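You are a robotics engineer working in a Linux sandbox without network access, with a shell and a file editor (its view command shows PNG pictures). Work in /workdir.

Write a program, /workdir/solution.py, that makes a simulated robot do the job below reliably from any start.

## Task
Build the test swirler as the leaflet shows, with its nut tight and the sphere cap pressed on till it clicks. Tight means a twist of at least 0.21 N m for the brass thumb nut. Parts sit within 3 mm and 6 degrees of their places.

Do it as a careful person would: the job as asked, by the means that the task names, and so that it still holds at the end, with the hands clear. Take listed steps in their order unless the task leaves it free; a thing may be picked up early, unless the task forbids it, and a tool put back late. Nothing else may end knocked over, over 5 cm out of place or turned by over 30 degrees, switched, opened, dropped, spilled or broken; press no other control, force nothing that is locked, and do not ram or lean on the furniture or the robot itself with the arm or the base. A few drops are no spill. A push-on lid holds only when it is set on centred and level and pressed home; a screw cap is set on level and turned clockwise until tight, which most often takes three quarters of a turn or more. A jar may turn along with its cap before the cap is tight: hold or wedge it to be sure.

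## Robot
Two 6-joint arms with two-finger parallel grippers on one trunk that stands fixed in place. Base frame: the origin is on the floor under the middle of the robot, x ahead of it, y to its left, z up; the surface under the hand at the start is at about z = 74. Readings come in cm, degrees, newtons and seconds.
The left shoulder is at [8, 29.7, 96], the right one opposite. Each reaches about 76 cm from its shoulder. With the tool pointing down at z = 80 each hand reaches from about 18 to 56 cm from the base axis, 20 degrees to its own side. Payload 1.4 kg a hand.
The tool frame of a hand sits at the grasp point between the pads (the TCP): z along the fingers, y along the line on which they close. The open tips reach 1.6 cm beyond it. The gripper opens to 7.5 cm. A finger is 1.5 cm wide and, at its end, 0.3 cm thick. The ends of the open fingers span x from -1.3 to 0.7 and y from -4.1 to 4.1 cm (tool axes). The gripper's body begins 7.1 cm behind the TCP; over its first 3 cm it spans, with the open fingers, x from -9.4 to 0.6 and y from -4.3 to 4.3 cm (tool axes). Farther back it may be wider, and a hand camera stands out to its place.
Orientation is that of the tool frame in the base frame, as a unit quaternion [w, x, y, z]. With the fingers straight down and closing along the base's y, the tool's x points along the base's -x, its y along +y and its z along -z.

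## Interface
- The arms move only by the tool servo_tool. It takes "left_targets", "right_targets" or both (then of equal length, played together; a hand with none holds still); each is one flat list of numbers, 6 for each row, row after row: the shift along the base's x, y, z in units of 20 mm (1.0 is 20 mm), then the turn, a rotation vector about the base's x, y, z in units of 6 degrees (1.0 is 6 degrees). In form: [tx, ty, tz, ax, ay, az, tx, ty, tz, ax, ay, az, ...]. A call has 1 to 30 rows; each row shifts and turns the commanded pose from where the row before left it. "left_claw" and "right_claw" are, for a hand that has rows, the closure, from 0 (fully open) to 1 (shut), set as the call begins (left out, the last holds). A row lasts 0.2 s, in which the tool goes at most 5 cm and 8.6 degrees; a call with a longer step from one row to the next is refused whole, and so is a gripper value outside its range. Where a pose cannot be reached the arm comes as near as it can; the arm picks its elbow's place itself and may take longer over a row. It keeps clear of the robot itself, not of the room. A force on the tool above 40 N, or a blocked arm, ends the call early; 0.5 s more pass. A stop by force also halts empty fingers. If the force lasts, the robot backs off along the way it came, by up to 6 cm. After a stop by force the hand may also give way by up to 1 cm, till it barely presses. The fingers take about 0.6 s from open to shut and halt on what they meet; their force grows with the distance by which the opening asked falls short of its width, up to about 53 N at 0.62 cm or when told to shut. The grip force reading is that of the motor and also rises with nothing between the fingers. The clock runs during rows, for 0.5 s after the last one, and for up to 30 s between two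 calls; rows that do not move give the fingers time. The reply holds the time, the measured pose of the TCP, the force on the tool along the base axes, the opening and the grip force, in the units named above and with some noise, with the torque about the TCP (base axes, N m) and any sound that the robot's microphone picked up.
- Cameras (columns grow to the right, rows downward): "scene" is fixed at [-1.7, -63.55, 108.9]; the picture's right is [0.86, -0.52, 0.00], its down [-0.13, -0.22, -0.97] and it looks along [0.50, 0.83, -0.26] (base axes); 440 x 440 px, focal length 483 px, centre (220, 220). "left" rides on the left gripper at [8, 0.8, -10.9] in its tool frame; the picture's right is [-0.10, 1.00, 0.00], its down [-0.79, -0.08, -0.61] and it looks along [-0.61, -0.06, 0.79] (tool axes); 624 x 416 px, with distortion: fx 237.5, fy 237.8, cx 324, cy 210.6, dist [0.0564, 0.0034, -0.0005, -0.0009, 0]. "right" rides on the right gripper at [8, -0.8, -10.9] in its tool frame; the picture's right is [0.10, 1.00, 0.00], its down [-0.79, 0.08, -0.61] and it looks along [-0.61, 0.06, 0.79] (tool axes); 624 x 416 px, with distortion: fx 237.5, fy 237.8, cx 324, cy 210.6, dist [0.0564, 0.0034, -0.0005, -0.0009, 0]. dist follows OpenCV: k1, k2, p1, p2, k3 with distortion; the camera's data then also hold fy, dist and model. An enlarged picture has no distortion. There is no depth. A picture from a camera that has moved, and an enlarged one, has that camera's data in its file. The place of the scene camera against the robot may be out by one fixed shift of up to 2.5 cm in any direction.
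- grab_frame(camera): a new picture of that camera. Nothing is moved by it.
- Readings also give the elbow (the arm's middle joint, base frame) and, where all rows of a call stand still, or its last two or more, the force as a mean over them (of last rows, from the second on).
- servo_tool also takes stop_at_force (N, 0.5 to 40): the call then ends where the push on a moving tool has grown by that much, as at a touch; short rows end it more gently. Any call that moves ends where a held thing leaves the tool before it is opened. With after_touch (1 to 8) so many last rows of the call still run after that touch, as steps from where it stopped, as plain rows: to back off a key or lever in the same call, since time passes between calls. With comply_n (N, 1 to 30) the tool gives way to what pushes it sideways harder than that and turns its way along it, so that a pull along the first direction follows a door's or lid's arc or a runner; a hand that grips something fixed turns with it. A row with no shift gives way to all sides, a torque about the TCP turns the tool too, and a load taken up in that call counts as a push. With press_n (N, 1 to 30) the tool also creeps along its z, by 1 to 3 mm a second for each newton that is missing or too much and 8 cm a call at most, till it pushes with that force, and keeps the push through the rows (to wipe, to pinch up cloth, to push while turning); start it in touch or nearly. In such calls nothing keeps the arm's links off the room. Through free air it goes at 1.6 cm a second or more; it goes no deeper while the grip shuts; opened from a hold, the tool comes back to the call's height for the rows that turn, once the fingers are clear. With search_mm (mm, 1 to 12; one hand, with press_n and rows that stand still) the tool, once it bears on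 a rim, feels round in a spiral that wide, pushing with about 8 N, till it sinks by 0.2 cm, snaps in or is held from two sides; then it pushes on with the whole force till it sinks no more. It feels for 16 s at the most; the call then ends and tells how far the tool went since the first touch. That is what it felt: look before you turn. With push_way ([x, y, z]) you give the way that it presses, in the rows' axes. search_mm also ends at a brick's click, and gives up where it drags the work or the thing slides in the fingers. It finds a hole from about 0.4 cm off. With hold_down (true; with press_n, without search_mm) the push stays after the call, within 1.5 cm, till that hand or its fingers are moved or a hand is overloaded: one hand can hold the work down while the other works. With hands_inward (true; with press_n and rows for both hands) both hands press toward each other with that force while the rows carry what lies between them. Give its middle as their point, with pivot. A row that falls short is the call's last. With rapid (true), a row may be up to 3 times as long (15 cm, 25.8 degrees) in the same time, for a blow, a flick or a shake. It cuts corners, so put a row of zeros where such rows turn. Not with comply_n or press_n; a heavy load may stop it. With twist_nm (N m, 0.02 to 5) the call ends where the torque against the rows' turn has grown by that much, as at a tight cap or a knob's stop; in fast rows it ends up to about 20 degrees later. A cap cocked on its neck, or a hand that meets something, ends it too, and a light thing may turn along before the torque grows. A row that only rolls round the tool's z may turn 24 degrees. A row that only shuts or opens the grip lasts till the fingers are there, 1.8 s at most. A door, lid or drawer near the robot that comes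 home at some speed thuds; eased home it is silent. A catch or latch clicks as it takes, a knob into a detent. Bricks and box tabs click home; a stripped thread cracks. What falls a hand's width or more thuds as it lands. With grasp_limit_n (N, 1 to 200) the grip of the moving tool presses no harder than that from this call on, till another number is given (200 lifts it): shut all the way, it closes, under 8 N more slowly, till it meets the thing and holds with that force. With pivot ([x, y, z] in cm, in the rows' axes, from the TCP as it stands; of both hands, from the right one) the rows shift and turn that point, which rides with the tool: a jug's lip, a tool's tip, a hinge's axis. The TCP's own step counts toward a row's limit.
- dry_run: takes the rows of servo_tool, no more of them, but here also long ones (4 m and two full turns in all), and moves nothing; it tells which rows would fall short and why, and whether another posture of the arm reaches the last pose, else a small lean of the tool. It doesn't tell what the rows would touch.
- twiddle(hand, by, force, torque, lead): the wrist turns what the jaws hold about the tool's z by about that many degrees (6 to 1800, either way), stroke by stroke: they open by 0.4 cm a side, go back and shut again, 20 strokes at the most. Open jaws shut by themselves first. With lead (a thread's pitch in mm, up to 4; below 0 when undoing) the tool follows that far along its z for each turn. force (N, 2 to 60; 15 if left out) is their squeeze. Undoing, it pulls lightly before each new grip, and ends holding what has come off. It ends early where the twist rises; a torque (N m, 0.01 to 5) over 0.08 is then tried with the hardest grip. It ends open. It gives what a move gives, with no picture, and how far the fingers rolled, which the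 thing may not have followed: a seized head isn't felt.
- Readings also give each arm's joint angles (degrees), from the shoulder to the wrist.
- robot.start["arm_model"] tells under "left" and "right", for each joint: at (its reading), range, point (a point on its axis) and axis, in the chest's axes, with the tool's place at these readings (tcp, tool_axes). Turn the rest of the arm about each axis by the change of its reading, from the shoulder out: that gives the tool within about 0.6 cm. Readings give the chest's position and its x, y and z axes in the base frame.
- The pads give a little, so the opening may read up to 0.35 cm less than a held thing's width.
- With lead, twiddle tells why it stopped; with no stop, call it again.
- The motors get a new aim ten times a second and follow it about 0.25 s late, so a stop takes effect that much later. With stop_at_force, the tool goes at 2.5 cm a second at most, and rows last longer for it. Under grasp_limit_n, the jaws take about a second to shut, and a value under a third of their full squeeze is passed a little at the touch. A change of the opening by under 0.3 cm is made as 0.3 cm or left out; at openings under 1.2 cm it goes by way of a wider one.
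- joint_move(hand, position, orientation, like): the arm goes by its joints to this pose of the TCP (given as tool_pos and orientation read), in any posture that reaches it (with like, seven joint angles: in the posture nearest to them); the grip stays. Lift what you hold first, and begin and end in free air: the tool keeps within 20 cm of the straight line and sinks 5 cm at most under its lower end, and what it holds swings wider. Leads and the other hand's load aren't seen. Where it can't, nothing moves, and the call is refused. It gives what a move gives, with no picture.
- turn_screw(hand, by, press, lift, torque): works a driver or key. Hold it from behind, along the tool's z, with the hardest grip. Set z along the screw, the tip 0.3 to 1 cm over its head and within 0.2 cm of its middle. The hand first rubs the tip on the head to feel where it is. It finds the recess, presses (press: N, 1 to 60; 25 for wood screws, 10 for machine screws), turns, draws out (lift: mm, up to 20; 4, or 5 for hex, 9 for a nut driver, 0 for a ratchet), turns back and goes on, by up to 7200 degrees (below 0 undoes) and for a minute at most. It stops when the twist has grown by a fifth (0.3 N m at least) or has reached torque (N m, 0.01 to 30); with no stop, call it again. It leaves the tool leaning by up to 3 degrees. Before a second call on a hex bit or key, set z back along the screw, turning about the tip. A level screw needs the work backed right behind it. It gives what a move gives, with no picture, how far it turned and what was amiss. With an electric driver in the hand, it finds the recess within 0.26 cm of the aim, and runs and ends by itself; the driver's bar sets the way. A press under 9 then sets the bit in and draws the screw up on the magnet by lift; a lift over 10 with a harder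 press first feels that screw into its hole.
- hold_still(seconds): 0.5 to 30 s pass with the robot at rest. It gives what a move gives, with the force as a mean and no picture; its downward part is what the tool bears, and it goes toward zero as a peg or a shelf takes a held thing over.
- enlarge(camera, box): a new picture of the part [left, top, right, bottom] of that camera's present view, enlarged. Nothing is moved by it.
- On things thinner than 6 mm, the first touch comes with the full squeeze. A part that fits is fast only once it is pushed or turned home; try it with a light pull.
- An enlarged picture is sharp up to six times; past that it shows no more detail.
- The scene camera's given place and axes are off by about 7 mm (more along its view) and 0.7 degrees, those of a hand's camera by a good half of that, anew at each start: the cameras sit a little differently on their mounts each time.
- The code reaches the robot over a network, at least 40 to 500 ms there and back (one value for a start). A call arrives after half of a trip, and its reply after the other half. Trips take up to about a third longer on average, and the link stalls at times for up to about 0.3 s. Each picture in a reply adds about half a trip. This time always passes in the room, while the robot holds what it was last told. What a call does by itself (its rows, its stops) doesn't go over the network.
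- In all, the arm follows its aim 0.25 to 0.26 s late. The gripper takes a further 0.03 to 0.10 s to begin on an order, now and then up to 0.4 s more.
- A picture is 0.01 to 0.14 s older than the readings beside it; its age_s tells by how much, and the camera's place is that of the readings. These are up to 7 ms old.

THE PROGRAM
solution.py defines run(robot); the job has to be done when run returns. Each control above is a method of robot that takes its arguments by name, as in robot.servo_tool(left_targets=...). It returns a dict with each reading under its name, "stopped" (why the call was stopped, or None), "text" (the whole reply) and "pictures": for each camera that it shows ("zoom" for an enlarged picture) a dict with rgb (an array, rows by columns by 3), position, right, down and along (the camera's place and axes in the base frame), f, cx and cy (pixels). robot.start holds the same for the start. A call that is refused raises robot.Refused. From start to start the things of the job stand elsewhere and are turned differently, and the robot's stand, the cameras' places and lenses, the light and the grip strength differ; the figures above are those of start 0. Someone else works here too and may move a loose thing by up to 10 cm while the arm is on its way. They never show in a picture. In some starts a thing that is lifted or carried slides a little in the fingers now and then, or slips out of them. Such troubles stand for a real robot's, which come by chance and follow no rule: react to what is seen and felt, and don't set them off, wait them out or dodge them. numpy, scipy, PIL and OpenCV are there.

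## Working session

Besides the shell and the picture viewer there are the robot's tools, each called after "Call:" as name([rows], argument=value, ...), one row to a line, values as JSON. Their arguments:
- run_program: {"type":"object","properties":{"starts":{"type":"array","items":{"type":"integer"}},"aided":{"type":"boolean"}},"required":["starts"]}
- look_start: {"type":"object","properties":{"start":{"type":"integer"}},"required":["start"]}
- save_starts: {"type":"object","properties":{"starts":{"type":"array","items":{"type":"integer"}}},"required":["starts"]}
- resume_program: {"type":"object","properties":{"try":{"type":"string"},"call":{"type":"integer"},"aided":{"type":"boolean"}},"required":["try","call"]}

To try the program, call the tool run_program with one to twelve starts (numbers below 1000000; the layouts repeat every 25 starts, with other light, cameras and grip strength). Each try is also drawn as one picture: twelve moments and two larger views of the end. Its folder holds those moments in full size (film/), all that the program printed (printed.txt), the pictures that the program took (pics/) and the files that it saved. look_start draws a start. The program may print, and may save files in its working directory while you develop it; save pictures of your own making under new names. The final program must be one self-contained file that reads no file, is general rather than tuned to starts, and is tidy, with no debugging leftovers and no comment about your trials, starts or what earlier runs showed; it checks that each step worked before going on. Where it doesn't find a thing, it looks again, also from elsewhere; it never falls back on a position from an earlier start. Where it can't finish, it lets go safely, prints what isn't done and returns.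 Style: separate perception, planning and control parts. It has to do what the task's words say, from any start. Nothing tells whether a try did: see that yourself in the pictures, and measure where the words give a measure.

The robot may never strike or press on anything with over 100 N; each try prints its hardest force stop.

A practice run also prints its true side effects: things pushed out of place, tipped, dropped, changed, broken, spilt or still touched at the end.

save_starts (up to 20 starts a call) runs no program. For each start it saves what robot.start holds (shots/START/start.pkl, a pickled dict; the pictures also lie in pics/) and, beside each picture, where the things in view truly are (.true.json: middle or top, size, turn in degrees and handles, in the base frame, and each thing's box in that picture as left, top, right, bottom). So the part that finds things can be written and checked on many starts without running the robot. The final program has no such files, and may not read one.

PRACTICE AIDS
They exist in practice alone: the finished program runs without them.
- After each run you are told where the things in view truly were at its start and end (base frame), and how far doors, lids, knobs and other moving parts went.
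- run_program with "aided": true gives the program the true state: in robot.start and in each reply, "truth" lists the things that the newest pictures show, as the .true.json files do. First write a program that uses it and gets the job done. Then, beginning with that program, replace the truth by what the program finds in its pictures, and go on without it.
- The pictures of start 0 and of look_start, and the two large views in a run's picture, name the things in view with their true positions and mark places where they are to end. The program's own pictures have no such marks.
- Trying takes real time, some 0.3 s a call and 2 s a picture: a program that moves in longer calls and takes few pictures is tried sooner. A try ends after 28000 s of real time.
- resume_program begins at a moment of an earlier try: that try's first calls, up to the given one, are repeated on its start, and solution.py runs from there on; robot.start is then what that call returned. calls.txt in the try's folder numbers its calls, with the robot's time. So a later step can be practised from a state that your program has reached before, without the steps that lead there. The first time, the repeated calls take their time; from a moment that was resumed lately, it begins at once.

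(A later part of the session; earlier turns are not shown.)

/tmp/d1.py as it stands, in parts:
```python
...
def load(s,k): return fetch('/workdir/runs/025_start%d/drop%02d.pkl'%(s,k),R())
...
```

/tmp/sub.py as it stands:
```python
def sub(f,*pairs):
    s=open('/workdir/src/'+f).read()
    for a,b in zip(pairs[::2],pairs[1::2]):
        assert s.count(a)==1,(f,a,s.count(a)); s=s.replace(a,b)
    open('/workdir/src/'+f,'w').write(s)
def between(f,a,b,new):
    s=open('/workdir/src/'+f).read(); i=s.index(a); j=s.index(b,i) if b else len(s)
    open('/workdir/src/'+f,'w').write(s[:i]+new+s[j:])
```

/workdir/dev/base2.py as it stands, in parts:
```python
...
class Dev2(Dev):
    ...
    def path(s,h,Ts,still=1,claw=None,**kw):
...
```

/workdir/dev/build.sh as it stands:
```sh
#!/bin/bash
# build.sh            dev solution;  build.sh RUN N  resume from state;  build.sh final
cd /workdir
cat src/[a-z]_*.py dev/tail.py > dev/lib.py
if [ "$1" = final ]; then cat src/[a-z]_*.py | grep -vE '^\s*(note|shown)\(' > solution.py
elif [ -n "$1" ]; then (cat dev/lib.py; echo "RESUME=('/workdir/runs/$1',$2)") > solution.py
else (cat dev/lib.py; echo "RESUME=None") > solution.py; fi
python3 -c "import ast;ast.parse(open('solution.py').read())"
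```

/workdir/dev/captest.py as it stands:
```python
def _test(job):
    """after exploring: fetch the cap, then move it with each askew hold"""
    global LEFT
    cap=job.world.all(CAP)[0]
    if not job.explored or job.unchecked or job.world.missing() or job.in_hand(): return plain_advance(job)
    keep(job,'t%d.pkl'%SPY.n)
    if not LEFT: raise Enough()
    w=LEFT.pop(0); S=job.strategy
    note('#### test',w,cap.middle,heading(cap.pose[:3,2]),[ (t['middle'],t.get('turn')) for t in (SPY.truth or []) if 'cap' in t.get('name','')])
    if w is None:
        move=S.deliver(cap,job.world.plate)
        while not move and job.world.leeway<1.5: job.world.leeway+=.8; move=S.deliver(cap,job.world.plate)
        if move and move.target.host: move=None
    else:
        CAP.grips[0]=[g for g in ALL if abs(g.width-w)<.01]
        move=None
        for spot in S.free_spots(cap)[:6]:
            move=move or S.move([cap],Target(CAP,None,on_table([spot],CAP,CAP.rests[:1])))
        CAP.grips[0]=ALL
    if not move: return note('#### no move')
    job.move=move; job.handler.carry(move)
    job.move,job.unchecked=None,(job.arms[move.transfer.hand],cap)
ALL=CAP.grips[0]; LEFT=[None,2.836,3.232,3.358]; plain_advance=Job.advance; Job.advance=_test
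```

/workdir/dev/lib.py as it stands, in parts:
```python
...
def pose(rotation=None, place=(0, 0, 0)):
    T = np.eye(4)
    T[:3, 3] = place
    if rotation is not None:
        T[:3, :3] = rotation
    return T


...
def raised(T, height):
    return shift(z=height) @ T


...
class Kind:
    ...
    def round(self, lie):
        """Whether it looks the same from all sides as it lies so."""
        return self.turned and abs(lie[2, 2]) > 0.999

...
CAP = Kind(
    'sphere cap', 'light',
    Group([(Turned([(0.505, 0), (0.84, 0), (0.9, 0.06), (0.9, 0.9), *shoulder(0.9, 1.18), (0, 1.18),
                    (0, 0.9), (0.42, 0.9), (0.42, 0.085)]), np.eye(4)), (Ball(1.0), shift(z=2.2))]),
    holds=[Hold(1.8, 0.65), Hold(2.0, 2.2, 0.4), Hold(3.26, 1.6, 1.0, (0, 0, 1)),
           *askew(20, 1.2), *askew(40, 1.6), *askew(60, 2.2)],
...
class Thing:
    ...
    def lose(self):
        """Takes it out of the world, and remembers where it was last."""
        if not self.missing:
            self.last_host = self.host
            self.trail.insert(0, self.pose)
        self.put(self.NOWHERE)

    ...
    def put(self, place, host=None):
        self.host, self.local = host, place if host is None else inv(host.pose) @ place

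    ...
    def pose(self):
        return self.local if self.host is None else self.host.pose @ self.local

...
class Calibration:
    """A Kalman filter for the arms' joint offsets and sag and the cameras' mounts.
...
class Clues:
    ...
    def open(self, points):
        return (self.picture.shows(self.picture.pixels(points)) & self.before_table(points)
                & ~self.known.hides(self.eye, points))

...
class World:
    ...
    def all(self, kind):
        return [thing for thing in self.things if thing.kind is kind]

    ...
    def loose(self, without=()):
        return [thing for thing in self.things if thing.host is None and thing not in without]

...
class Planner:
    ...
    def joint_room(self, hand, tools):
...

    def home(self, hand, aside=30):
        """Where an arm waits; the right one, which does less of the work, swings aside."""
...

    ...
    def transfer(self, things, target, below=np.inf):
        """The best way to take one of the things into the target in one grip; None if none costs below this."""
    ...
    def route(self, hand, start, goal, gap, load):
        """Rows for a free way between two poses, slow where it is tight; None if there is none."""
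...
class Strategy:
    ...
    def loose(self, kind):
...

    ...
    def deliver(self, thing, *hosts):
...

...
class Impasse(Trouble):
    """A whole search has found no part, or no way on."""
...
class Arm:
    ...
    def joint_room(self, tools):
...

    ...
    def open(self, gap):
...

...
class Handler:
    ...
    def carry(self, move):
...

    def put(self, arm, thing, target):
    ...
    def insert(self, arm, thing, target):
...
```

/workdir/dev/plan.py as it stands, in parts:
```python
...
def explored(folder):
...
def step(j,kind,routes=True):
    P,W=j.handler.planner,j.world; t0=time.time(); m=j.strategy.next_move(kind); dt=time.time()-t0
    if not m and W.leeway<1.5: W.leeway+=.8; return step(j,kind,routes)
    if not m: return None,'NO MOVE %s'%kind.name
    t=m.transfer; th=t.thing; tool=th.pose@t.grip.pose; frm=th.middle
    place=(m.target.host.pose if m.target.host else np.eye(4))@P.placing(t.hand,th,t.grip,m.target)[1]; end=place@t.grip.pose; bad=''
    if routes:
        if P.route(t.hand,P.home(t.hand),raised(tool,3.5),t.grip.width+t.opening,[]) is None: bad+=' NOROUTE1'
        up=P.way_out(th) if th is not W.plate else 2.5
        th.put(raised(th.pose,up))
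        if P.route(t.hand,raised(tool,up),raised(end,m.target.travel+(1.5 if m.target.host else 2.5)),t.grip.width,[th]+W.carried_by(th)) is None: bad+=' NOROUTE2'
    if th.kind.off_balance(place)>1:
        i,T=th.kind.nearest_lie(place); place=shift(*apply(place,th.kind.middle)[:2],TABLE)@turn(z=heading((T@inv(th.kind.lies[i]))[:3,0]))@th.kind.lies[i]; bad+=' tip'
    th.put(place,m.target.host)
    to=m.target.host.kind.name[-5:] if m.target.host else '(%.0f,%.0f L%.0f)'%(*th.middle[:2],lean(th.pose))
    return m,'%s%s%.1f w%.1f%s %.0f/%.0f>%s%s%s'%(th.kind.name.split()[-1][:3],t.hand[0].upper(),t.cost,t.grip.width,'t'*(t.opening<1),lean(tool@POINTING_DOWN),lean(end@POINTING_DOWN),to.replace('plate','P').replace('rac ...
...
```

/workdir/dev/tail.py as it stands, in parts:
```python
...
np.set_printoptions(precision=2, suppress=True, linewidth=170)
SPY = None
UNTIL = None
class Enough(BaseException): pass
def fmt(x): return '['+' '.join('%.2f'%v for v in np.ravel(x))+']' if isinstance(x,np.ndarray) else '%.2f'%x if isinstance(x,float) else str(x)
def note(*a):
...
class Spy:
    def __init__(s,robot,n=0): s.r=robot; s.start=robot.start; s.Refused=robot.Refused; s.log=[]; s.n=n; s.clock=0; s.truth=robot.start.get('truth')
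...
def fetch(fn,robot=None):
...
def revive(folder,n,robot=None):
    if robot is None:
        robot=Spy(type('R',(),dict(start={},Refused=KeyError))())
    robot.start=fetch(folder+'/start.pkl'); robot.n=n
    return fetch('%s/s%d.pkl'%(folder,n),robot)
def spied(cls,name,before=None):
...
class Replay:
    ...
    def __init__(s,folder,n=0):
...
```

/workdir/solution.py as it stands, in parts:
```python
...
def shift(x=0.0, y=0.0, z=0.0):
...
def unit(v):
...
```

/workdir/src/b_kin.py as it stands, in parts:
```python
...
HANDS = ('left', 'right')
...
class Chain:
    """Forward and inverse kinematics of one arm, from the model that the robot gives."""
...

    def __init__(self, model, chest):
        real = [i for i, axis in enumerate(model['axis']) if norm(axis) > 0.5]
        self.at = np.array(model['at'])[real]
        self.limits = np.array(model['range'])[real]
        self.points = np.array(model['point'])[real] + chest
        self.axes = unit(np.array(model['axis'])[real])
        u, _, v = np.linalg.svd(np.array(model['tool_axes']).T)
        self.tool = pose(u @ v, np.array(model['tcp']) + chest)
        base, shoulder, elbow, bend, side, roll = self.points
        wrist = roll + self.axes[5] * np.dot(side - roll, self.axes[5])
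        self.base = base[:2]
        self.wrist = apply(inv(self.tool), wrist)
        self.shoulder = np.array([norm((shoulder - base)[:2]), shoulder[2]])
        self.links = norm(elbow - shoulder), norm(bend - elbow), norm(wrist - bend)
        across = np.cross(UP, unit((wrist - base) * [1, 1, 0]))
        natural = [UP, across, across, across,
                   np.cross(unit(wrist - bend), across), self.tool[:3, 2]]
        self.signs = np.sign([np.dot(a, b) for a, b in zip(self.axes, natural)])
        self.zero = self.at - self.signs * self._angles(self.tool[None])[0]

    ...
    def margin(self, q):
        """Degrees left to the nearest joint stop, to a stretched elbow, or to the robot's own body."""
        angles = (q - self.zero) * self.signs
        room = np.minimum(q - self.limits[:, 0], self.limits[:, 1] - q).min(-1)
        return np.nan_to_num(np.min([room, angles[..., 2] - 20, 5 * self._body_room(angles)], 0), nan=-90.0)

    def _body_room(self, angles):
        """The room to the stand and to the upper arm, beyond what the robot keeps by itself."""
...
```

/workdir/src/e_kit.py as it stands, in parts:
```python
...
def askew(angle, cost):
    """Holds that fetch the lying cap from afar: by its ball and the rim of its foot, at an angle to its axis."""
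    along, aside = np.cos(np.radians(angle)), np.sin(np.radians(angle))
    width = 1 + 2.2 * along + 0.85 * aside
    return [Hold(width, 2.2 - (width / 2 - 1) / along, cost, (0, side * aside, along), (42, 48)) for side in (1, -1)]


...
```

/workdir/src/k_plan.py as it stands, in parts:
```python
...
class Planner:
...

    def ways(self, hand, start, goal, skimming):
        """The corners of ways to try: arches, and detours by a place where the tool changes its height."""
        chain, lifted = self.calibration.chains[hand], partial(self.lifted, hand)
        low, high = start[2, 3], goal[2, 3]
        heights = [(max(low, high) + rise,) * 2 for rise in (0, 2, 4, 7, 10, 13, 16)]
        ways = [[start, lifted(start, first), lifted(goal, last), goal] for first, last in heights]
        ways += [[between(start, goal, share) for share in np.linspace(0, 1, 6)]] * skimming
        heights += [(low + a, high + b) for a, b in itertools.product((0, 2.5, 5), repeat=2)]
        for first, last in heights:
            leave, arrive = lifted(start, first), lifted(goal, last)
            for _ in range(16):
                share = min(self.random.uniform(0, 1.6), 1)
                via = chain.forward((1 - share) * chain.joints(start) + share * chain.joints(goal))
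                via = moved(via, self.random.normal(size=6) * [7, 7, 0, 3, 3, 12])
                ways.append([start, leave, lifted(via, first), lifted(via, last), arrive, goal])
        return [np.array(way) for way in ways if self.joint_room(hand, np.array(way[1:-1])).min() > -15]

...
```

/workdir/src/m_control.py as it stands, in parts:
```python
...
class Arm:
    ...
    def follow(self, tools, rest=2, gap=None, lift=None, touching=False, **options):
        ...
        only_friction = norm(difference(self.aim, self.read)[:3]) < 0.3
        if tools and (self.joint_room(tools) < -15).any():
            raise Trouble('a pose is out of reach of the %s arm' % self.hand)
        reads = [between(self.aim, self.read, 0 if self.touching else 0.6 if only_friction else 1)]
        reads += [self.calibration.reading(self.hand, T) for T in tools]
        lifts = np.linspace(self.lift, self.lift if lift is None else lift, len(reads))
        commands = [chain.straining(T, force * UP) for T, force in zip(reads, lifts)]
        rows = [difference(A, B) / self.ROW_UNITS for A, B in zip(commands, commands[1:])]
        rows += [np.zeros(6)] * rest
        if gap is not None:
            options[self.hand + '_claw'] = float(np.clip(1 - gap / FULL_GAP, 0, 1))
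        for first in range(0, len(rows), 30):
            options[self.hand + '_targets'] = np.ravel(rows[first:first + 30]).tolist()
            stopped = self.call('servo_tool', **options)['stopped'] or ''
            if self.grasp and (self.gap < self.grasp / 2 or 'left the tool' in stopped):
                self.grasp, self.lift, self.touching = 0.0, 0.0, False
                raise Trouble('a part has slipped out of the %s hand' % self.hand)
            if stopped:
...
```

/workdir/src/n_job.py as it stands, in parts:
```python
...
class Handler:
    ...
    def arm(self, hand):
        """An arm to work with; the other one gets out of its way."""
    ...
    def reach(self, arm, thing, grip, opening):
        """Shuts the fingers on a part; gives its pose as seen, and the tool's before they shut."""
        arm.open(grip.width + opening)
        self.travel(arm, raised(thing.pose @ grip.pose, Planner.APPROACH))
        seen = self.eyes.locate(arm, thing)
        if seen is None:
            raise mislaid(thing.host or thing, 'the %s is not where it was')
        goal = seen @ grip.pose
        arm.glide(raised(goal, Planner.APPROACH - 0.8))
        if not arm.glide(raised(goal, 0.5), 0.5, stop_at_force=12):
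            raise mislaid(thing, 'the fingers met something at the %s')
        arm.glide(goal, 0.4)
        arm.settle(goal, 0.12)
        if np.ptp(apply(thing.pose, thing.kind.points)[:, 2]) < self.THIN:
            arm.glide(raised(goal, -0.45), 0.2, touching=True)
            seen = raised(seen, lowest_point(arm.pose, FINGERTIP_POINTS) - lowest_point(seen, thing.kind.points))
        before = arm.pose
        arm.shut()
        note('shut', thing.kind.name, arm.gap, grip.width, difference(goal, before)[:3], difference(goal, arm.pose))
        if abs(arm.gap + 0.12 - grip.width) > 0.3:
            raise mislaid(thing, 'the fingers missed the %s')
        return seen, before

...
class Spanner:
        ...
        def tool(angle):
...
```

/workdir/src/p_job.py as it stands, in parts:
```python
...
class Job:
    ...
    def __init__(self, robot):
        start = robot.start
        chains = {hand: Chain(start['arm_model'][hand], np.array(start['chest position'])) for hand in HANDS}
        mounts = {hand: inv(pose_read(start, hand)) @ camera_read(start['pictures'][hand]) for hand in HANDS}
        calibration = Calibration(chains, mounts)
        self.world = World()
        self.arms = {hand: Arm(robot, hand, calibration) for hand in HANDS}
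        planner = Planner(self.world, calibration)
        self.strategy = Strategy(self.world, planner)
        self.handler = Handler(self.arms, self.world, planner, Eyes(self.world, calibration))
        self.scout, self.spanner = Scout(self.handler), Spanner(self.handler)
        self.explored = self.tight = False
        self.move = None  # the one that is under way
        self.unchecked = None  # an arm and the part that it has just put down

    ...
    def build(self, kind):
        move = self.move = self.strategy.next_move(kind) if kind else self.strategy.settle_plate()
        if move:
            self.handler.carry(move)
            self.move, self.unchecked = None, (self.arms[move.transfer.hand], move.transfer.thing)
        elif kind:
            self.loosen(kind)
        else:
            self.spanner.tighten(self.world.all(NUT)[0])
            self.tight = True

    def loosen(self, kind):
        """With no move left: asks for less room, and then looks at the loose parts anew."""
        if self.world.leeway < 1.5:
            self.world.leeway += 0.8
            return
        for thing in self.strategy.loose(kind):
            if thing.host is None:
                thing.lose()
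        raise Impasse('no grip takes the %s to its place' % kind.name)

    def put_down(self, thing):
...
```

```bash
cd /workdir && python3 - <<'E'
import sys; sys.path.insert(0,'/tmp')
from sub import *
sub('b_kin.py',
"""    def __init__(self, model, chest):
        real =""",
"""    def __init__(self, model, chest):
        self.stretching = False  # whether the elbow may be all but straight
        real =""",
"""        return np.nan_to_num(np.min([room, angles[..., 2] - 20, 5 * self._body_room(angles)], 0), nan=-90.0)
""",
"""        elbow = angles[..., 2] - (8 if self.stretching else 20)
        return np.nan_to_num(np.min([room, elbow, 5 * self._body_room(angles)], 0), nan=-90.0)
""")
sub('p_job.py',
"""        chains = {hand: Chain(start['arm_model'][hand], np.array(start['chest position'])) for hand in HANDS}
""",
"""        self.chains = {hand: Chain(start['arm_model'][hand], np.array(start['chest position'])) for hand in HANDS}
""",
"Calibration(chains, mounts)","Calibration(self.chains, mounts)",
"""            self.handler.carry(move)
""",
"""            self.handler.carry(move)
            self.allow_stretching(False)
""",
'''    def loosen(self, kind):
        """With no move left: asks for less room, and then looks at the loose parts anew."""
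        if self.world.leeway < 1.5:
            self.world.leeway += 0.8
            return
        for thing in self.strategy.loose(kind):
            if thing.host is None:
                thing.lose()
        raise Impasse('no grip takes the %s to its place' % kind.name)
''',
'''    def allow_stretching(self, allowed):
        for chain in self.chains.values():
            chain.stretching = allowed

    def loosen(self, kind):
        """With no move left: lets the arms stretch, then asks for less room, then looks at the loose parts anew."""
        if not self.chains['left'].stretching:
            self.allow_stretching(True)
        elif self.world.leeway < 1.5:
            self.world.leeway += 0.8
        else:
            for thing in self.strategy.loose(kind):
                if thing.host is None:
                    thing.lose()
            raise Impasse('no grip takes the %s to its place' % kind.name)
''')
p='/workdir/dev/tail.py'; s=open(p).read()
s=s.replace("SPY = None\n","SPY = None\nChain.stretching = False\n",1)
s=s.replace("    return fetch('%s/s%d.pkl'%(folder,n),robot)","    j=fetch('%s/s%d.pkl'%(folder,n),robot); j.chains=j.handler.planner.calibration.chains; return j")
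open(p,'w').write(s)
p='/workdir/dev/plan.py'; s=open(p).read()
s=s.replace("    if not m and W.leeway<1.5","    if not m and not j.chains['left'].stretching: j.allow_stretching(True); return step(j,kind,routes)\n    if not m and W.leeway<1.5")
s=s.replace("    th.put(place,m.target.host)\n","    th.put(place,m.target.host); bad+=' stretch'*j.chains['left'].stretching; j.allow_stretching(False)\n")
open(p,'w').write(s)
p='/workdir/dev/captest.py'; s=open(p).read()
s=s.replace("(t['middle'],t.get('turn'))","(t.get('centre'),t.get('yaw'))")
s=s.replace("        move=S.deliver(cap,job.world.plate)\n        while not move and job.world.leeway<1.5: job.world.leeway+=.8; move=S.deliver(cap,job.world.plate)\n","        job.allow_stretching(True); move=S.deliver(cap,job.world.plate)\n")
s=s.replace("job.handler.carry(move)\n","job.handler.carry(move); job.allow_stretching(False)\n")
s=s.replace("    if not move: return note('#### no move')","    if not move: job.allow_stretching(False); return note('#### no move')")
open(p,'w').write(s)
E
dev/build.sh; sed -n '/def locate/,/def held/p' src/i_eyes.py; cat > /tmp/c4.py <<'E'
import sys; sys.path.insert(0,'/workdir/dev')
from plan import *
j=explored('/workdir/runs/038_start24'); j.allow_stretching(True)
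t=time.time(); m=j.strategy.deliver(j.world.all(CAP)[0],j.world.plate); print(time.time()-t, m.transfer.cost, m.transfer.grip.width, m.target.places[0][:3,3])
P=j.handler.planner; t=m.transfer; tool=t.thing.pose@t.grip.pose
print(P.joint_room('left',np.array([tool,raised(tool,3.5)])))
r=P.route(t.hand,P.home(t.hand),raised(tool,3.5),t.grip.width+t.opening,[]); print(len(r), P.joint_room('left',np.array(r)).round())
E
python3 /tmp/c4.py
```

```text
    def locate(self, arm, thing):
        """Like standing, but also for a thing in a host."""
        if thing.host is None:
            return self.standing(arm, thing)
        picture = self.close_up(arm, thing, 3.5)
        seen = self.standing(arm, thing.host, picture)
        if seen is None:
            return None
        return seen @ thing.local @ (self.leaning(arm, picture, thing, seen) if thing.kind is VANE else np.eye(4))

    def leaning(self, arm, picture, vane, host):
        """How a vane leans in its slot, if it clearly does; host is its host's pose as seen."""
        picture.camera = vane.host.pose @ inv(host) @ picture.camera
        covers, pivot = self.covers(arm, picture, [vane]), shift(z=SLOT_DEPTH / 2)
        fits = [Fit(picture, VANE.shape, vane.pose @ pivot @ turn(x=angle) @ inv(pivot), self.SLOT_DOUBT, covers)
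                for angle in (0, -7, 7, -10, 10, -13, 13)]
        best = max(fits, key=lambda fit: fit.support)
        note('  leaning', fits[0].support, best.support, to_step(inv(vane.pose) @ best.pose))
        return inv(vane.pose) @ best.pose if best.support > max(1.3 * fits[0].support, self.FAIR) else np.eye(4)

    def held(self, arm, thing):
24.023393392562866 3.7982922426983468 3.358040887555817 [37.2   4.62 74.9 ]
[9.81 8.96]
32 [ 5.  6.  7.  8. 13. 19. 18. 25. 27. 29. 30. 32. 33. 35. 37. 38. 40. 41. 43. 44. 46. 47. 44. 40. 36. 33. 29. 25. 21. 17. 13.  9.]
```

```bash
cd /workdir && dev/build.sh; cat dev/captest.py >> solution.py
```

```text
(no output)
```

Call:
run_program(starts=[24,49,22], aided=true)

```text
start 24: the program ran to its end; ended at 443 s after 180 calls; force stops 0; side effects: none; picture: runs/039_start24/film.png
truly, at the start (base frame, cm): swirler back plate middle [61.6, 20.3, 80.8], turned -94.0 degrees; swirler vane middle [42.1, 41.4, 76.5], turned -84.0 degrees; swirler vane middle [42.9, 34.6, 76.5], turned -84.0 degrees; swirler vane middle [45.9, 41.8, 76.5], turned -84.0 degrees; swirler vane middle [46.7, 35.1, 76.5], turned -84.0 degrees; swirler vane middle [49.7, 42.2, 76.5], turned -84.0 degrees; swirler vane middle [50.4, 35.5, 76.5], turned -84.0 degrees; swirler vane middle [53.5, 42.6, 76.5], turned -84.0 degrees; swirler vane middle [54.2, 35.9, 76.5], turned -84.0 degrees; swirler vane middle [57.3, 43.1, 76.5], turned -84.0 degrees; swirler hub middle [56.0, 2.9, 76.7], turned 103.0 degrees; swirler shroud middle [60.6, -10.8, 76.0], turned -100.0 degrees; neck plug middle [48.9, 24.3, 75.1], turned -164.0 degrees; clamp collar middle [44.1, -7.7, 74.4], turned 68.0 degrees; brass thumb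 nut middle [43.1, 4.4, 74.7], turned -78.0 degrees; sphere cap middle [68.2, 4.1, 75.0], turned -95.0 degrees
truly, at the end (base frame, cm): swirler back plate middle [61.6, 20.3, 80.8], turned -94.0 degrees; swirler vane middle [49.7, 42.2, 76.5], turned -84.0 degrees; swirler vane middle [50.4, 35.5, 76.5], turned -84.0 degrees; swirler vane middle [53.5, 42.6, 76.5], turned -84.0 degrees; swirler vane middle [54.2, 35.9, 76.5], turned -84.0 degrees; swirler vane middle [57.3, 43.1, 76.5], turned -84.0 degrees; swirler hub middle [56.0, 2.9, 76.7], turned 103.0 degrees; swirler shroud middle [60.6, -10.8, 76.0], turned -100.0 degrees; clamp collar middle [44.1, -7.7, 74.4], turned 68.0 degrees; brass thumb nut middle [43.1, 4.4, 74.7], turned -78.0 degrees; sphere cap middle [38.6, -1.6, 75.0], turned -25.0 degrees; rest button middle [49.1, -28.5, 76.3], turned -90.0 degrees; strap clamp middle [42.8, -40.7, 74.5], turned -90.0 degrees; short sphere post middle [54.3, -28.5, 77.7], turned -90.0 degrees; clamp thumb nut middle [42.8, -49.5, 74.7], turned 180.0 degrees; pin holder middle [54.3, -31.0, 74.9], turned -90.0 degrees
Trouble: a pose is out of reach of the left arm
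Trouble: the fingers missed the sphere cap

start 49: the program ran to its end; ended at 384 s after 173 calls; force stops 0; side effects: none; picture: runs/039_start49/film.png
truly, at the start (base frame, cm): swirler back plate middle [61.6, 20.3, 80.8], turned -94.0 degrees; swirler vane middle [42.1, 41.4, 76.5], turned -84.0 degrees; swirler vane middle [42.9, 34.7, 76.5], turned -84.0 degrees; swirler vane middle [45.9, 41.8, 76.5], turned -84.0 degrees; swirler vane middle [46.7, 35.1, 76.5], turned -84.0 degrees; swirler vane middle [49.7, 42.2, 76.5], turned -84.0 degrees; swirler vane middle [50.4, 35.5, 76.5], turned -84.0 degrees; swirler vane middle [53.5, 42.7, 76.5], turned -84.0 degrees; swirler vane middle [54.2, 35.9, 76.5], turned -84.0 degrees; swirler vane middle [57.2, 43.1, 76.5], turned -84.0 degrees; swirler hub middle [56.0, 2.9, 76.7], turned 103.0 degrees; swirler shroud middle [60.6, -10.7, 76.0], turned -100.0 degrees; neck plug middle [48.9, 24.3, 75.1], turned -164.0 degrees; clamp collar middle [44.1, -7.7, 74.4], turned 68.0 degrees; brass thumb nut middle [43.1, 4.4, 74.7], turned -78.0 degrees; sphere cap middle [68.2, 4.1, 75.0], turned -95.0 degrees
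truly, at the end (base frame, cm): swirler back plate middle [61.6, 20.3, 80.8], turned -94.0 degrees; swirler vane middle [42.1, 41.4, 76.5], turned -84.0 degrees; swirler vane middle [42.9, 34.7, 76.5], turned -84.0 degrees; swirler vane middle [45.9, 41.8, 76.5], turned -84.0 degrees; swirler vane middle [46.7, 35.1, 76.5], turned -84.0 degrees; swirler vane middle [49.7, 42.2, 76.5], turned -84.0 degrees; swirler vane middle [50.4, 35.5, 76.5], turned -84.0 degrees; swirler vane middle [53.5, 42.7, 76.5], turned -84.0 degrees; swirler vane middle [54.2, 35.9, 76.5], turned -84.0 degrees; swirler vane middle [57.2, 43.1, 76.5], turned -84.0 degrees; swirler hub middle [56.0, 2.9, 76.7], turned 103.0 degrees; swirler shroud middle [60.6, -10.7, 76.0], turned -100.0 degrees; neck plug middle [48.9, 24.3, 75.1], turned -164.0 degrees; clamp collar middle [44.1, -7.7, 74.4], turned 68.0 degrees; brass thumb nut middle [43.1, 4.4, 74.7], turned -78.0 degrees; sphere cap middle [39.2, -1.8, 75.0], turned -29.0 degrees
Trouble: the fingers missed the sphere cap

start 22: the program ran to its end; ended at 424 s after 182 calls; force stops 0; side effects: none; picture: runs/039_start22/film.png
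truly, at the start (base frame, cm): swirler back plate middle [58.9, 10.6, 80.8], turned -90.0 degrees; swirler vane middle [46.2, 32.1, 76.5], turned -81.0 degrees; swirler vane middle [47.3, 25.4, 76.5], turned -81.0 degrees; swirler vane middle [50.0, 32.7, 76.5], turned -81.0 degrees; swirler vane middle [51.0, 26.0, 76.5], turned -81.0 degrees; swirler vane middle [53.7, 33.3, 76.5], turned -81.0 degrees; swirler vane middle [54.8, 26.6, 76.5], turned -81.0 degrees; swirler vane middle [57.5, 33.9, 76.5], turned -81.0 degrees; swirler vane middle [58.5, 27.1, 76.5], turned -81.0 degrees; swirler vane middle [61.2, 34.5, 76.5], turned -81.0 degrees; swirler hub middle [43.6, 12.1, 76.7], turned -12.0 degrees; swirler shroud middle [57.7, -21.1, 76.0], turned -148.0 degrees; neck plug middle [38.4, 21.0, 75.1], turned 164.0 degrees; clamp collar middle [43.8, -20.5, 74.4], turned -43.0 degrees; brass thumb nut middle [61.2, -2.8, 74.7], turned 89.0 degrees; sphere cap middle [41.8, 2.6, 75.0], turned 119.0 degrees
truly, at the end (base frame, cm): swirler back plate middle [58.9, 10.6, 80.8], turned -90.0 degrees; swirler vane middle [46.2, 32.1, 76.5], turned -81.0 degrees; swirler vane middle [47.3, 25.4, 76.5], turned -81.0 degrees; swirler vane middle [50.0, 32.7, 76.5], turned -81.0 degrees; swirler vane middle [51.0, 26.0, 76.5], turned -81.0 degrees; swirler vane middle [53.7, 33.3, 76.5], turned -81.0 degrees; swirler vane middle [54.8, 26.6, 76.5], turned -81.0 degrees; swirler vane middle [57.5, 33.9, 76.5], turned -81.0 degrees; swirler vane middle [58.5, 27.1, 76.5], turned -81.0 degrees; swirler vane middle [61.2, 34.5, 76.5], turned -81.0 degrees; swirler hub middle [43.6, 12.1, 76.7], turned -12.0 degrees; swirler shroud middle [57.7, -21.1, 76.0],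 turned -148.0 degrees; neck plug middle [38.4, 21.0, 75.1], turned 164.0 degrees; clamp collar middle [43.8, -20.5, 74.4], turned -43.0 degrees; brass thumb nut middle [61.2, -2.8, 74.7], turned 89.0 degrees; sphere cap middle [35.0, -0.9, 75.0], turned -50.0 degrees
truly, parts that move: door lever turns from 0 (shut) to 40 (open) degrees: -0 at the start, -0 to -0 on the way, -0 at the end
Trouble: the fingers missed the sphere cap
```

```bash
cd /workdir && for s in 24 49 22; do echo "== $s"; awk '/#### test/{p=1} p' runs/039_start$s/notes.txt | grep -vE "route|surprise|peering" | cut -c1-190; done; sed -n '/def standing/,/def locate/p' src/i_eyes.py
```

```text
== 24
96 #### test None [68.59 1.61 74.97] 83.43 [([68.2, 4.1, 75.0], -95.0)]
96 == sphere cap [68.59 1.61 74.97] left cost 3.92 w 3.36 lean 48.00 73.47 to [37.20 4.62 74.90 -45.40 78.63 47.51]
99   fit sphere cap 0.66 [0.39 -0.15 0.36 -0.21 0.03 -0.17]
107 shut sphere cap 3.19 3.36 [0.01 0.03 0.37] [-0.05 0.08 0.35 0.09 0.21 -0.17]
107 !! TROUBLE a pose is out of reach of the left arm
108 ## clock 271.90 cpu 73.82 hub put on
111 down [-0.02 0.01 -0.12 0.13 -0.07 0.05] [0.7, 1.3, 1.9]
111 letting go [-0.02 0.02 -0.12 0.13 -0.07 0.05]
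113 ## clock 286.10 cpu 74.53 hub put on
114   fit sphere cap 0.68 [-0.14 0.33 0.14 -0.17 0.10 -0.57]
114 #### test 2.84 [38.86 -2.67 74.97] 59.43 [([38.9, -1.1, 75.0], -32.0)]
114 == sphere cap [38.86 -2.67 74.97] left cost 4.17 w 2.84 lean 42.00 52.21 to [37.40 -3.00 74.90 0.00 87.40 0.00]
117   fit sphere cap 0.77 [0.16 0.13 0.12 -0.32 0.19 0.07]
122 shut sphere cap 1.82 2.84 [-0.04 0.05 -0.16] [-0.02 0.12 -0.22 0.31 0.23 0.26]
122 !! TROUBLE the fingers missed the sphere cap
125 ## clock 307.60 cpu 75.51 hub put on
138   found 0.71 [38.66 -3.26 75.21] 86.51 0.53 [38.72 -2.58 75.12] 0.88 0.37 [38.50 -3.64 75.43] 89.82
138 * inspected sphere cap [39.01 -2.54 75.50] 10 -> 0.71 [38.67 -3.27 75.18] 86.51
151   found 0.89 [38.57 -3.31 74.93] 87.69 0.59 [38.37 -5.33 74.87] 91.86 0.56 [38.39 -2.71 75.82] 4.67
151 * inspected sphere cap [38.67 -3.27 75.50] 3 -> 0.88 [38.57 -3.30 74.93] 87.59
151 #### test 3.23 [38.57 -3.30 74.97] 84.23 [([38.7, -1.8, 75.0], -8.0)]
151 == sphere cap [38.57 -3.30 74.97] left cost 3.38 w 3.23 lean 42.00 62.38 to [37.40 -3.00 74.90 0.00 87.40 0.00]
155   fit sphere cap 0.72 [0.10 -0.07 0.10 -0.34 0.04 -0.18]
159 shut sphere cap 3.09 3.23 [0.01 0.03 -0.03] [-0.02 0.05 -0.08 -0.08 -0.01 0.07]
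160 lifted [-0.16 0.18 2.99 0.25 0.17 -0.05] [0.0, 0.4, -0.5]
163 down [0.01 -0.20 0.10 -0.25 -0.27 0.18] [-0.1, 0.0, 1.2]
163 letting go [0.02 -0.20 0.11 -0.25 -0.27 0.18]
165 ## clock 415.50 cpu 100.74 hub put on
166   fit sphere cap 0.70 [0.14 -0.18 0.12 0.13 0.00 0.22]
166 #### test 3.36 [39.14 -3.18 74.97] 90.22 [([39.1, -1.6, 75.0], -2.0)]
166 == sphere cap [39.14 -3.18 74.97] left cost 3.06 w 3.36 lean 42.00 74.78 to [37.40 -3.00 74.90 0.00 87.40 0.00]
169   fit sphere cap 0.66 [-0.02 -0.02 0.12 0.15 0.00 -0.11]
173 shut sphere cap 3.21 3.36 [-0.03 -0.08 -0.03] [-0.07 -0.05 -0.10 -0.23 0.11 -0.15]
174 lifted [-0.09 0.18 2.99 0.54 0.37 -0.20] [0.6, 0.1, -0.3]
177 down [0.05 0.01 0.13 -0.01 0.16 0.06] [-2.4, 1.5, 4.0]
177 letting go [0.05 0.01 0.13 -0.01 0.16 0.06]
179 ## clock 442.30 cpu 102.48 hub put on
180   fit sphere cap 0.72 [-0.39 -0.06 0.16 -0.34 0.16 5.78]
180 ## end 442.30 cpu 102.68
== 49
96 #### test None [68.60 2.16 74.97] 83.59 [([68.2, 4.1, 75.0], -95.0)]
96 == sphere cap [68.60 2.16 74.97] left cost 3.68 w 3.36 lean 48.00 73.47 to [37.20 4.62 74.90 -45.40 78.63 47.51]
99   fit sphere cap 0.68 [0.09 -0.49 0.01 -0.10 0.01 -0.32]
103 shut sphere cap 3.22 3.36 [0.02 -0.05 0.41] [0.18 -0.07 0.35 -0.13 -0.13 -0.02]
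104 lifted [-0.38 0.10 2.64 0.37 0.80 -0.05] [2.5, -1.3, -0.9]
107 down [-0.12 -0.05 0.09 0.39 0.23 0.11] [0.0, 0.5, 4.8]
107 letting go [-0.12 -0.04 0.08 0.39 0.23 0.11]
109 ## clock 260.40 cpu 73.10 hub put on
110   fit sphere cap 0.69 [0.04 -0.18 0.01 -0.20 0.11 1.05]
110 #### test 2.84 [38.04 5.82 74.97] 61.05 [([37.8, 7.0, 75.0], -31.0)]
110 == sphere cap [38.04 5.82 74.97] left cost 4.24 w 2.84 lean 42.00 52.21 to [37.40 -3.00 74.90 0.00 87.40 0.00]
113   fit sphere cap 0.77 [0.18 0.13 -0.04 -0.24 0.13 0.16]
117 shut sphere cap 1.82 2.84 [-0.11 0.04 -0.10] [-0.05 0.00 -0.15 -0.17 -0.02 0.17]
117 !! TROUBLE the fingers missed the sphere cap
120 ## clock 279.20 cpu 74.06 hub put on
133   found 0.72 [38.05 5.36 74.91] 86.73 0.50 [37.92 6.04 75.23] 2.12 0.46 [38.02 4.99 75.02] 92.15
133 * inspected sphere cap [38.23 5.95 75.50] 10 -> 0.72 [38.04 5.37 74.94] 86.42
145   found 0.82 [38.01 5.39 75.01] 87.52 0.58 [38.04 5.96 74.98] 1.43 0.51 [38.04 3.34 74.89] 93.28
145 * inspected sphere cap [38.04 5.37 75.50] 3 -> 0.82 [38.01 5.40 75.01] 87.44
145 #### test 3.23 [38.01 5.40 74.97] 89.82 [([37.6, 6.6, 75.0], -2.0)]
145 == sphere cap [38.01 5.40 74.97] left cost 3.39 w 3.23 lean 42.00 62.38 to [37.40 -3.00 74.90 0.00 87.40 0.00]
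148   fit sphere cap 0.71 [-0.05 0.01 -0.05 -0.22 -0.00 0.24]
152 shut sphere cap 3.08 3.23 [-0.04 0.07 -0.04] [-0.07 0.05 -0.05 0.19 -0.04 -0.32]
153 lifted [-0.06 -0.02 3.25 -0.04 0.21 -0.07] [0.9, -0.3, -1.0]
156 down [0.05 -0.14 -0.02 -0.28 -0.13 -0.03] [-0.2, 1.4, 1.6]
156 letting go [0.06 -0.15 -0.01 -0.28 -0.13 -0.03]
158 ## clock 360.40 cpu 100.05 hub put on
159   fit sphere cap 0.72 [0.22 0.04 0.03 0.11 0.00 0.31]
159 #### test 3.36 [39.22 -2.96 74.97] 90.31 [([39.2, -1.7, 75.0], -2.0)]
159 == sphere cap [39.22 -2.96 74.97] left cost 3.06 w 3.36 lean 42.00 74.78 to [37.40 -3.00 74.90 0.00 87.40 0.00]
162   fit sphere cap 0.64 [-0.07 -0.04 0.01 0.21 0.00 -0.20]
166 shut sphere cap 3.18 3.36 [0.08 -0.02 0.07] [0.10 0.03 0.02 0.08 -0.16 -0.01]
167 lifted [-0.21 0.22 2.86 0.74 0.42 -0.12] [-0.1, 0.6, -0.8]
170 down [0.08 -0.11 0.07 -0.17 -0.16 -0.01] [0.1, 0.0, 3.2]
170 letting go [0.09 -0.12 0.08 -0.17 -0.16 -0.01]
172 ## clock 384.20 cpu 101.89 hub put on
173   fit sphere cap 0.69 [0.18 -0.09 0.07 -0.09 0.05 0.72]
173 ## end 384.20 cpu 102.10
== 22
97 #### test None [41.69 3.81 74.97] -58.88 [([41.8, 2.6, 75.0], 119.0)]
97 == sphere cap [41.69 3.81 74.97] right cost 0.95 w 1.80 lean 0.00 87.40 to [37.80 -25.38 74.90 -88.31 50.99 92.41]
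102   fit sphere cap 0.63 [-0.03 0.19 0.09 0.16 0.10 0.32]
106 shut sphere cap 1.68 1.80 [0.04 0.07 0.11] [-0.01 0.07 0.05 0.08 0.11 -0.02]
107 lifted [-0.08 -0.23 2.68 -0.60 0.33 -0.01] [0.2, 0.5, -0.4]
110 down [0.06 -0.10 -0.14 -0.18 0.11 0.03] [0.7, 0.0, 1.8]
110 letting go [0.05 -0.11 -0.14 -0.18 0.11 0.03]
112 ## clock 265.40 cpu 70.69 hub put on
113   fit sphere cap 0.74 [0.11 -0.20 -0.14 0.06 0.03 -0.39]
113 #### test 2.84 [37.11 -24.20 74.97] 119.61 [([36.7, -25.5, 75.0], -41.0)]
113 == sphere cap [37.11 -24.20 74.97] left cost 4.12 w 2.84 lean 42.00 52.21 to [33.40 0.00 74.90 0.00 87.40 0.00]
118   fit sphere cap 0.70 [0.75 -0.36 0.61 -0.41 -0.23 0.13]
122 shut sphere cap 1.82 2.84 [0.05 0.05 -0.06] [0.13 0.03 -0.08 -0.05 -0.14 -0.02]
122 !! TROUBLE the fingers missed the sphere cap
125 ## clock 295.00 cpu 72.39 hub put on
140   found 0.66 [37.75 -24.62 74.66] 85.85 0.47 [37.26 -24.43 75.23] 3.25 0.43 [37.12 -24.44 76.12] 3.48
140 * inspected sphere cap [37.86 -24.55 75.50] 10 -> 0.66 [37.72 -24.62 74.74] 84.45
152   found 0.77 [37.75 -24.59 74.90] 86.94 0.56 [37.26 -24.27 75.02] 5.72 0.48 [39.45 -25.79 74.85] 92.16
152 * inspected sphere cap [37.72 -24.62 75.50] 3 -> 0.77 [37.74 -24.58 74.91] 86.86
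152 #### test 3.23 [37.74 -24.58 74.97] 145.25 [([37.2, -25.7, 75.0], 42.0)]
152 == sphere cap [37.74 -24.58 74.97] left cost 3.50 w 3.23 lean 42.00 62.38 to [33.40 0.00 74.90 0.00 87.40 0.00]
157   fit sphere cap 0.70 [0.68 -0.33 0.66 -0.28 -0.39 -0.68]
161 shut sphere cap 3.10 3.23 [0.03 -0.07 0.09] [-0.02 -0.03 -0.08 0.07 0.26 0.07]
162 lifted [-0.14 0.30 2.60 0.84 0.49 0.19] [0.3, 0.0, -1.8]
165 down [0.06 -0.08 0.19 -0.31 -0.07 0.22] [-2.7, 1.3, 4.8]
165 letting go [0.07 -0.07 0.20 -0.31 -0.07 0.22]
167 ## clock 399.50 cpu 96.67 hub put on
168   fit sphere cap 0.68 [0.20 -0.26 0.23 -0.00 -0.22 -0.66]
168 #### test 3.36 [35.20 -0.26 74.97] 179.34 [([35.2, -1.2, 75.0], 74.0)]
168 == sphere cap [35.20 -0.26 74.97] left cost 3.06 w 3.36 lean 42.00 74.78 to [33.40 0.00 74.90 0.00 87.40 0.00]
171   fit sphere cap 0.60 [0.01 -0.08 0.16 -0.00 -0.14 -0.23]
175 shut sphere cap 3.20 3.36 [0.03 0.05 0.02] [0.06 0.02 0.03 -0.05 -0.20 0.09]
176 lifted [-0.24 0.12 3.02 0.37 0.55 0.08] [-0.5, 0.7, 0.1]
179 down [-0.06 -0.02 0.17 0.20 0.02 0.16] [-0.2, 0.9, 3.5]
179 letting go [-0.07 -0.02 0.17 0.20 0.02 0.16]
181 ## clock 423.80 cpu 98.42 hub put on
182   fit sphere cap 0.65 [-0.12 -0.06 0.22 0.04 -0.07 -0.39]
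182 ## end 423.80 cpu 98.64
    def standing(self, arm, thing, picture=None, without=None, least=FAIR, doubt=(0.6, 0.6, 0.2, 0.4, 0.4, 2),
                 **beginnings):
        """A loose thing as it is seen from here; None if it isn't about where it was."""
        picture = picture or self.close_up(arm, thing, 1.5)
        own = [part for part in [thing] + self.world.carried_by(thing) if part is not without]
        frame = shift(*thing.middle[:2], TABLE)
        if thing.kind.off_balance(thing.pose) > 1:
            doubt = np.maximum(doubt, (0, 0, 0, 3, 3, 3))
        fit = self.fit(arm, picture, own, frame, doubt, **beginnings)
        if fit.support < least:
            return None
        seen = fit.motion @ thing.pose
        level = shift(*fit.pose[:2, 3], TABLE) @ turn(z=heading(fit.pose[:3, 0]))
        thing.put(level @ inv(frame) @ thing.pose)
        return seen

    def identify(self, arm, thing):
        """Tells whether a thing is truly about where a survey put it, and how it is turned."""
        if thing.kind is PLATE:
            turns = range(0, 360 if self.world.carried_by(thing) else 40, 10)
        else:
            turns = (0,) if thing.kind.round(thing.pose) else (0, -10, 10, 180, 170, 190)
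        picture = self.close_up(arm, thing, 2.5)
        return self.standing(arm, thing, picture, None, self.GOOD, (1, 1, 0.2, 0.4, 0.4, 4), turns=turns) is not None

    def trace(self, arm, host):
        """Follows the plate or the rack to where it may have been pushed."""
        own, frame = [host] + self.world.carried_by(host), shift(*host.middle[:2], TABLE)
        fit = self.fit(arm, self.close_up(arm, host, 10), own, frame, (2, 2, 0.01, 0.01, 0.01, 8),
                       spots=list(itertools.product(range(-8, 9, 4), repeat=2)))
        host.put(fit.motion @ host.pose)

    def locate(self, arm, thing):
```

```bash
cd /workdir && cat > /tmp/c5.py <<'E'
import sys; sys.path.insert(0,'/workdir/dev')
from plan import *
for f,rng in (('039_start24',range(97,112)),('039_start49',range(97,108)),('039_start49',range(146,154))):
  l={x[0]:x for x in pickle.load(open('/workdir/runs/%s/log.pkl'%f,'rb'))}
  print(f)
  for n in rng:
    _,name,kw,r=l[n]
    if name!='servo_tool' or 'left_targets' not in kw: continue
    rows=np.reshape(kw['left_targets'],(-1,6))
    print(n,len(rows),rows.sum(0)[:3]*2,r['left_tool_pos'],r['left_ft_force'],r['left_ft_torque'],r['left_joint angles'],r['stopped'],r['left_finger_gap'], 'reach' in r['text'])
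E
python3 /tmp/c5.py; ls runs/039_start49/fits | tail -8
```

```text
039_start24
97 3 [0. 0. 0.] [52.45, 3.75, 93.19] [0.4, -0.8, -0.4] [0.02, -0.01, -0.03] [39.0, 50.7, 0.0, 48.9, 56.1, 117.4, -17.1] None 4.8 False
98 16 [ 15.68   0.82 -14.75] [68.44, 4.24, 79.19] [1.7, -1.0, 0.4] [0.02, 0.02, -0.01] [22.2, 81.4, 0.0, 24.4, 28.2, 88.4, -3.3] None 4.8 False
100 4 [ 0.09  0.2  -1.16] [68.14, 4.52, 77.16] [2.9, -1.2, -0.1] [0.02, -0.01, 0.0] [21.9, 84.1, 0.0, 22.7, 28.7, 87.3, -3.6] None 4.8 False
101 5 [ 0.39 -0.08 -1.33] [68.38, 4.54, 75.54] [-0.7, 0.3, -0.4] [0.0, 0.02, 0.01] [21.7, 86.2, 0.0, 22.4, 26.4, 87.1, -3.6] None 4.8 False
102 3 [ 0.14 -0.1  -0.21] [68.69, 4.39, 75.65] [-3.9, 1.7, 0.5] [-0.04, -0.03, 0.0] [21.8, 86.1, 0.0, 23.0, 24.8, 87.2, -3.6] None 4.8 False
103 3 [-0.16  0.05 -0.01] [68.78, 4.37, 75.95] [1.4, -0.4, -1.0] [-0.03, 0.03, 0.01] [21.8, 87.6, 0.0, 19.1, 27.2, 87.2, -3.6] None 4.8 False
104 3 [-0.25  0.07 -0.02] [68.13, 4.59, 75.28] [-1.5, 0.5, 0.0] [-0.01, 0.01, 0.02] [21.8, 85.8, 0.0, 23.4, 26.3, 87.4, -3.5] None 4.8 False
105 3 [ 0.39 -0.15 -0.04] [68.84, 4.37, 75.96] [-1.8, 0.8, 0.8] [0.0, -0.03, -0.01] [21.8, 88.3, 0.0, 17.7, 27.9, 87.4, -3.6] None 4.8 False
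106 3 [-0.31  0.07 -0.01] [68.54, 4.45, 75.73] [0.8, -0.6, 0.5] [-0.03, -0.01, -0.01] [21.8, 89.1, 0.0, 16.1, 29.5, 87.2, -3.6] None 4.8 False
107 6 [0. 0. 0.] [68.47, 4.5, 75.71] [-0.4, 0.0, 0.0] [0.03, -0.02, 0.0] [21.8, 86.3, 0.0, 21.8, 26.6, 87.1, -3.7] None 3.19 False
108 12 [-2.79  1.17 14.55] [65.65, 5.66, 89.63] [-1.1, -0.1, -1.0] [0.0, 0.01, -0.02] [21.7, 63.4, 0.0, 35.9, 36.3, 87.1, -3.8] None 3.17 False
109 22 [-26.33  -6.31 -11.14] [39.56, -0.67, 79.24] [-1.1, 0.0, 1.1] [0.01, -0.01, 0.01] [38.7, 44.2, 0.0, 87.0, 32.1, 78.9, -3.9] None 3.17 False
110 7 [-0.24  0.02 -2.05] [39.27, -0.65, 77.21] [0.8, -0.3, -0.1] [-0.03, 0.0, -0.05] [38.9, 46.6, 0.0, 87.8, 29.8, 78.9, -3.7] None 3.17 False
111 8 [ 0.02  0.01 -1.51] [39.29, -0.64, 75.89] [0.7, 1.3, 1.9] [-0.01, -0.01, -0.03] [38.9, 48.2, 0.0, 88.3, 27.6, 78.9, -3.7] None 3.17 False
039_start49
97 3 [0. 0. 0.] [54.93, 11.58, 94.67] [1.0, 0.2, 0.8] [0.03, 0.03, 0.04] [23.4, 37.0, 0.0, 66.6, 46.1, 89.5, -38.2] None 4.79 False
98 19 [ 13.13  -6.69 -16.2 ] [68.01, 5.39, 78.46] [-4.6, 2.0, 0.6] [0.01, -0.01, 0.0] [21.2, 77.9, 0.0, 32.6, 24.6, 87.4, -3.5] None 4.79 False
100 4 [ 0.13 -0.99 -0.69] [68.57, 4.18, 78.46] [-0.4, 1.0, 0.3] [0.02, -0.02, -0.02] [22.0, 81.1, 0.0, 27.0, 25.2, 87.4, -3.5] None 4.79 False
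101 8 [-0.43  0.22 -2.89] [68.03, 4.23, 75.15] [5.9, -2.5, -1.9] [-0.02, 0.0, -0.05] [22.1, 84.1, 0.0, 27.5, 23.3, 87.3, -3.5] None 4.79 False
102 3 [ 0.11  0.17 -0.08] [68.16, 4.34, 75.48] [-3.8, 2.3, 1.2] [-0.03, -0.03, -0.03] [22.0, 83.7, 0.0, 27.9, 23.0, 87.3, -3.5] None 4.79 False
103 6 [0. 0. 0.] [68.32, 4.32, 75.42] [1.3, -0.6, -0.1] [0.01, 0.03, 0.0] [22.0, 84.4, 0.0, 26.6, 23.3, 87.3, -3.5] None 3.22 False
104 8 [-0.09  0.02  3.54] [67.77, 4.43, 78.13] [2.5, -1.3, -0.9] [0.02, 0.05, 0.01] [22.1, 80.4, 0.0, 28.1, 27.1, 87.4, -3.5] None 3.22 False
105 27 [-29.75   3.34   0.32] [38.31, 8.1, 78.84] [-0.8, -0.8, -0.7] [0.05, -0.03, 0.04] [29.6, 33.8, 0.0, 106.4, 24.9, 75.9, -12.6] None 3.22 False
106 6 [-0.29 -0.33 -1.68] [38.11, 7.47, 77.29] [0.3, 0.1, 0.4] [0.0, 0.0, -0.06] [30.4, 36.3, 0.0, 106.6, 22.4, 75.9, -11.8] None 3.22 False
107 8 [-0.09  0.3  -1.63] [37.9, 7.72, 76.05] [0.0, 0.5, 4.8] [0.07, -0.01, 0.02] [30.4, 38.0, 0.0, 107.1, 20.8, 76.2, -11.7] None 3.22 False
039_start49
146 3 [0. 0. 0.] [30.09, 11.73, 92.07] [-0.2, -0.1, 0.8] [0.03, 0.01, -0.02] [37.5, -3.5, 0.0, 122.1, 38.2, 92.5, 7.6] None 4.58 False
147 12 [  7.4   -4.42 -13.51] [37.52, 7.2, 78.79] [0.2, -0.2, 0.3] [-0.01, 0.01, 0.02] [35.3, 22.4, 0.0, 134.6, -16.1, 87.6, -3.8] None 4.58 False
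149 4 [-0.06  0.07 -0.96] [37.36, 7.34, 77.72] [1.4, -1.8, -0.6] [-0.01, -0.01, -0.02] [35.2, 24.3, 0.0, 135.7, -19.3, 87.6, -3.5] None 4.58 False
150 7 [ 0.06 -0.02 -2.17] [37.4, 7.31, 75.37] [0.3, 0.8, -0.5] [0.02, -0.02, -0.03] [35.2, 29.5, 0.0, 136.2, -25.1, 87.6, -3.5] None 4.58 False
151 3 [ 0.03 -0.   -0.38] [37.41, 7.37, 75.03] [0.1, -0.1, 1.0] [0.05, 0.06, -0.01] [35.0, 30.3, 0.0, 136.2, -25.8, 87.2, -4.0] None 4.58 False
152 6 [0. 0. 0.] [37.38, 7.35, 75.02] [-0.1, 0.1, -1.0] [0.01, 0.03, 0.03] [35.1, 30.3, 0.0, 136.2, -25.8, 87.3, -4.0] None 3.08 False
153 8 [0.   0.03 3.48] [37.34, 7.36, 78.26] [0.9, -0.3, -1.0] [0.04, -0.01, -0.03] [35.0, 23.1, 0.0, 135.5, -17.7, 87.0, -4.0] None 3.08 False
0096_cap.jpg
0099_cap.jpg
0110_cap.jpg
0113_cap.jpg
0148_cap.jpg
0159_cap.jpg
0162_cap.jpg
0173_cap.jpg
```

```bash
cd /workdir && python3 - <<'E'
import sys; sys.path.insert(0,'/tmp')
from sub import *
sub('m_control.py',
"""        rows += [np.zeros(6)] * rest
""",
"""        rows += [np.zeros(6)] * (rest + 5 * chain.stretching)  # a straight elbow is slow to come to rest
""")
sub('k_plan.py',
'''    def ways(self, hand, start, goal, skimming):
''',
'''    def drawn_in(self, hand, tool):
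        """A grip for which the arm has to stretch, drawn back along the pads to spare the elbow."""
        chain = self.calibration.chains[hand]
        inward = np.r_[unit(chain.base - tool[:2, 3]), 0]
        back = unit(inward - tool[:3, 1] * (inward @ tool[:3, 1]))
        options = np.array([shift(*back * way) @ tool for way in (0, 0.1, 0.2, 0.3, 0.4)])
        return options[np.argmax(np.minimum(self.joint_room(hand, options), 10))] if chain.stretching else tool

    def ways(self, hand, start, goal, skimming):
''')
sub('n_job.py',
"        goal = seen @ grip.pose\n",
"        goal = self.planner.drawn_in(arm.hand, seen @ grip.pose)\n")
sub('e_kit.py',
'''    """Holds that fetch the lying cap from afar: by its ball and the rim of its foot, at an angle to its axis."""
''',
'''    """Holds that fetch the lying cap from afar, by its ball and its rim; at a wide angle they only turn it."""
''')
p='/workdir/dev/captest.py'; s=open(p).read()
s=s.replace("LEFT=[None,2.836,3.232,3.358]","LEFT=[None]")
open(p,'w').write(s)
E
dev/build.sh; cat dev/captest.py >> solution.py
```

```text
(no output)
```

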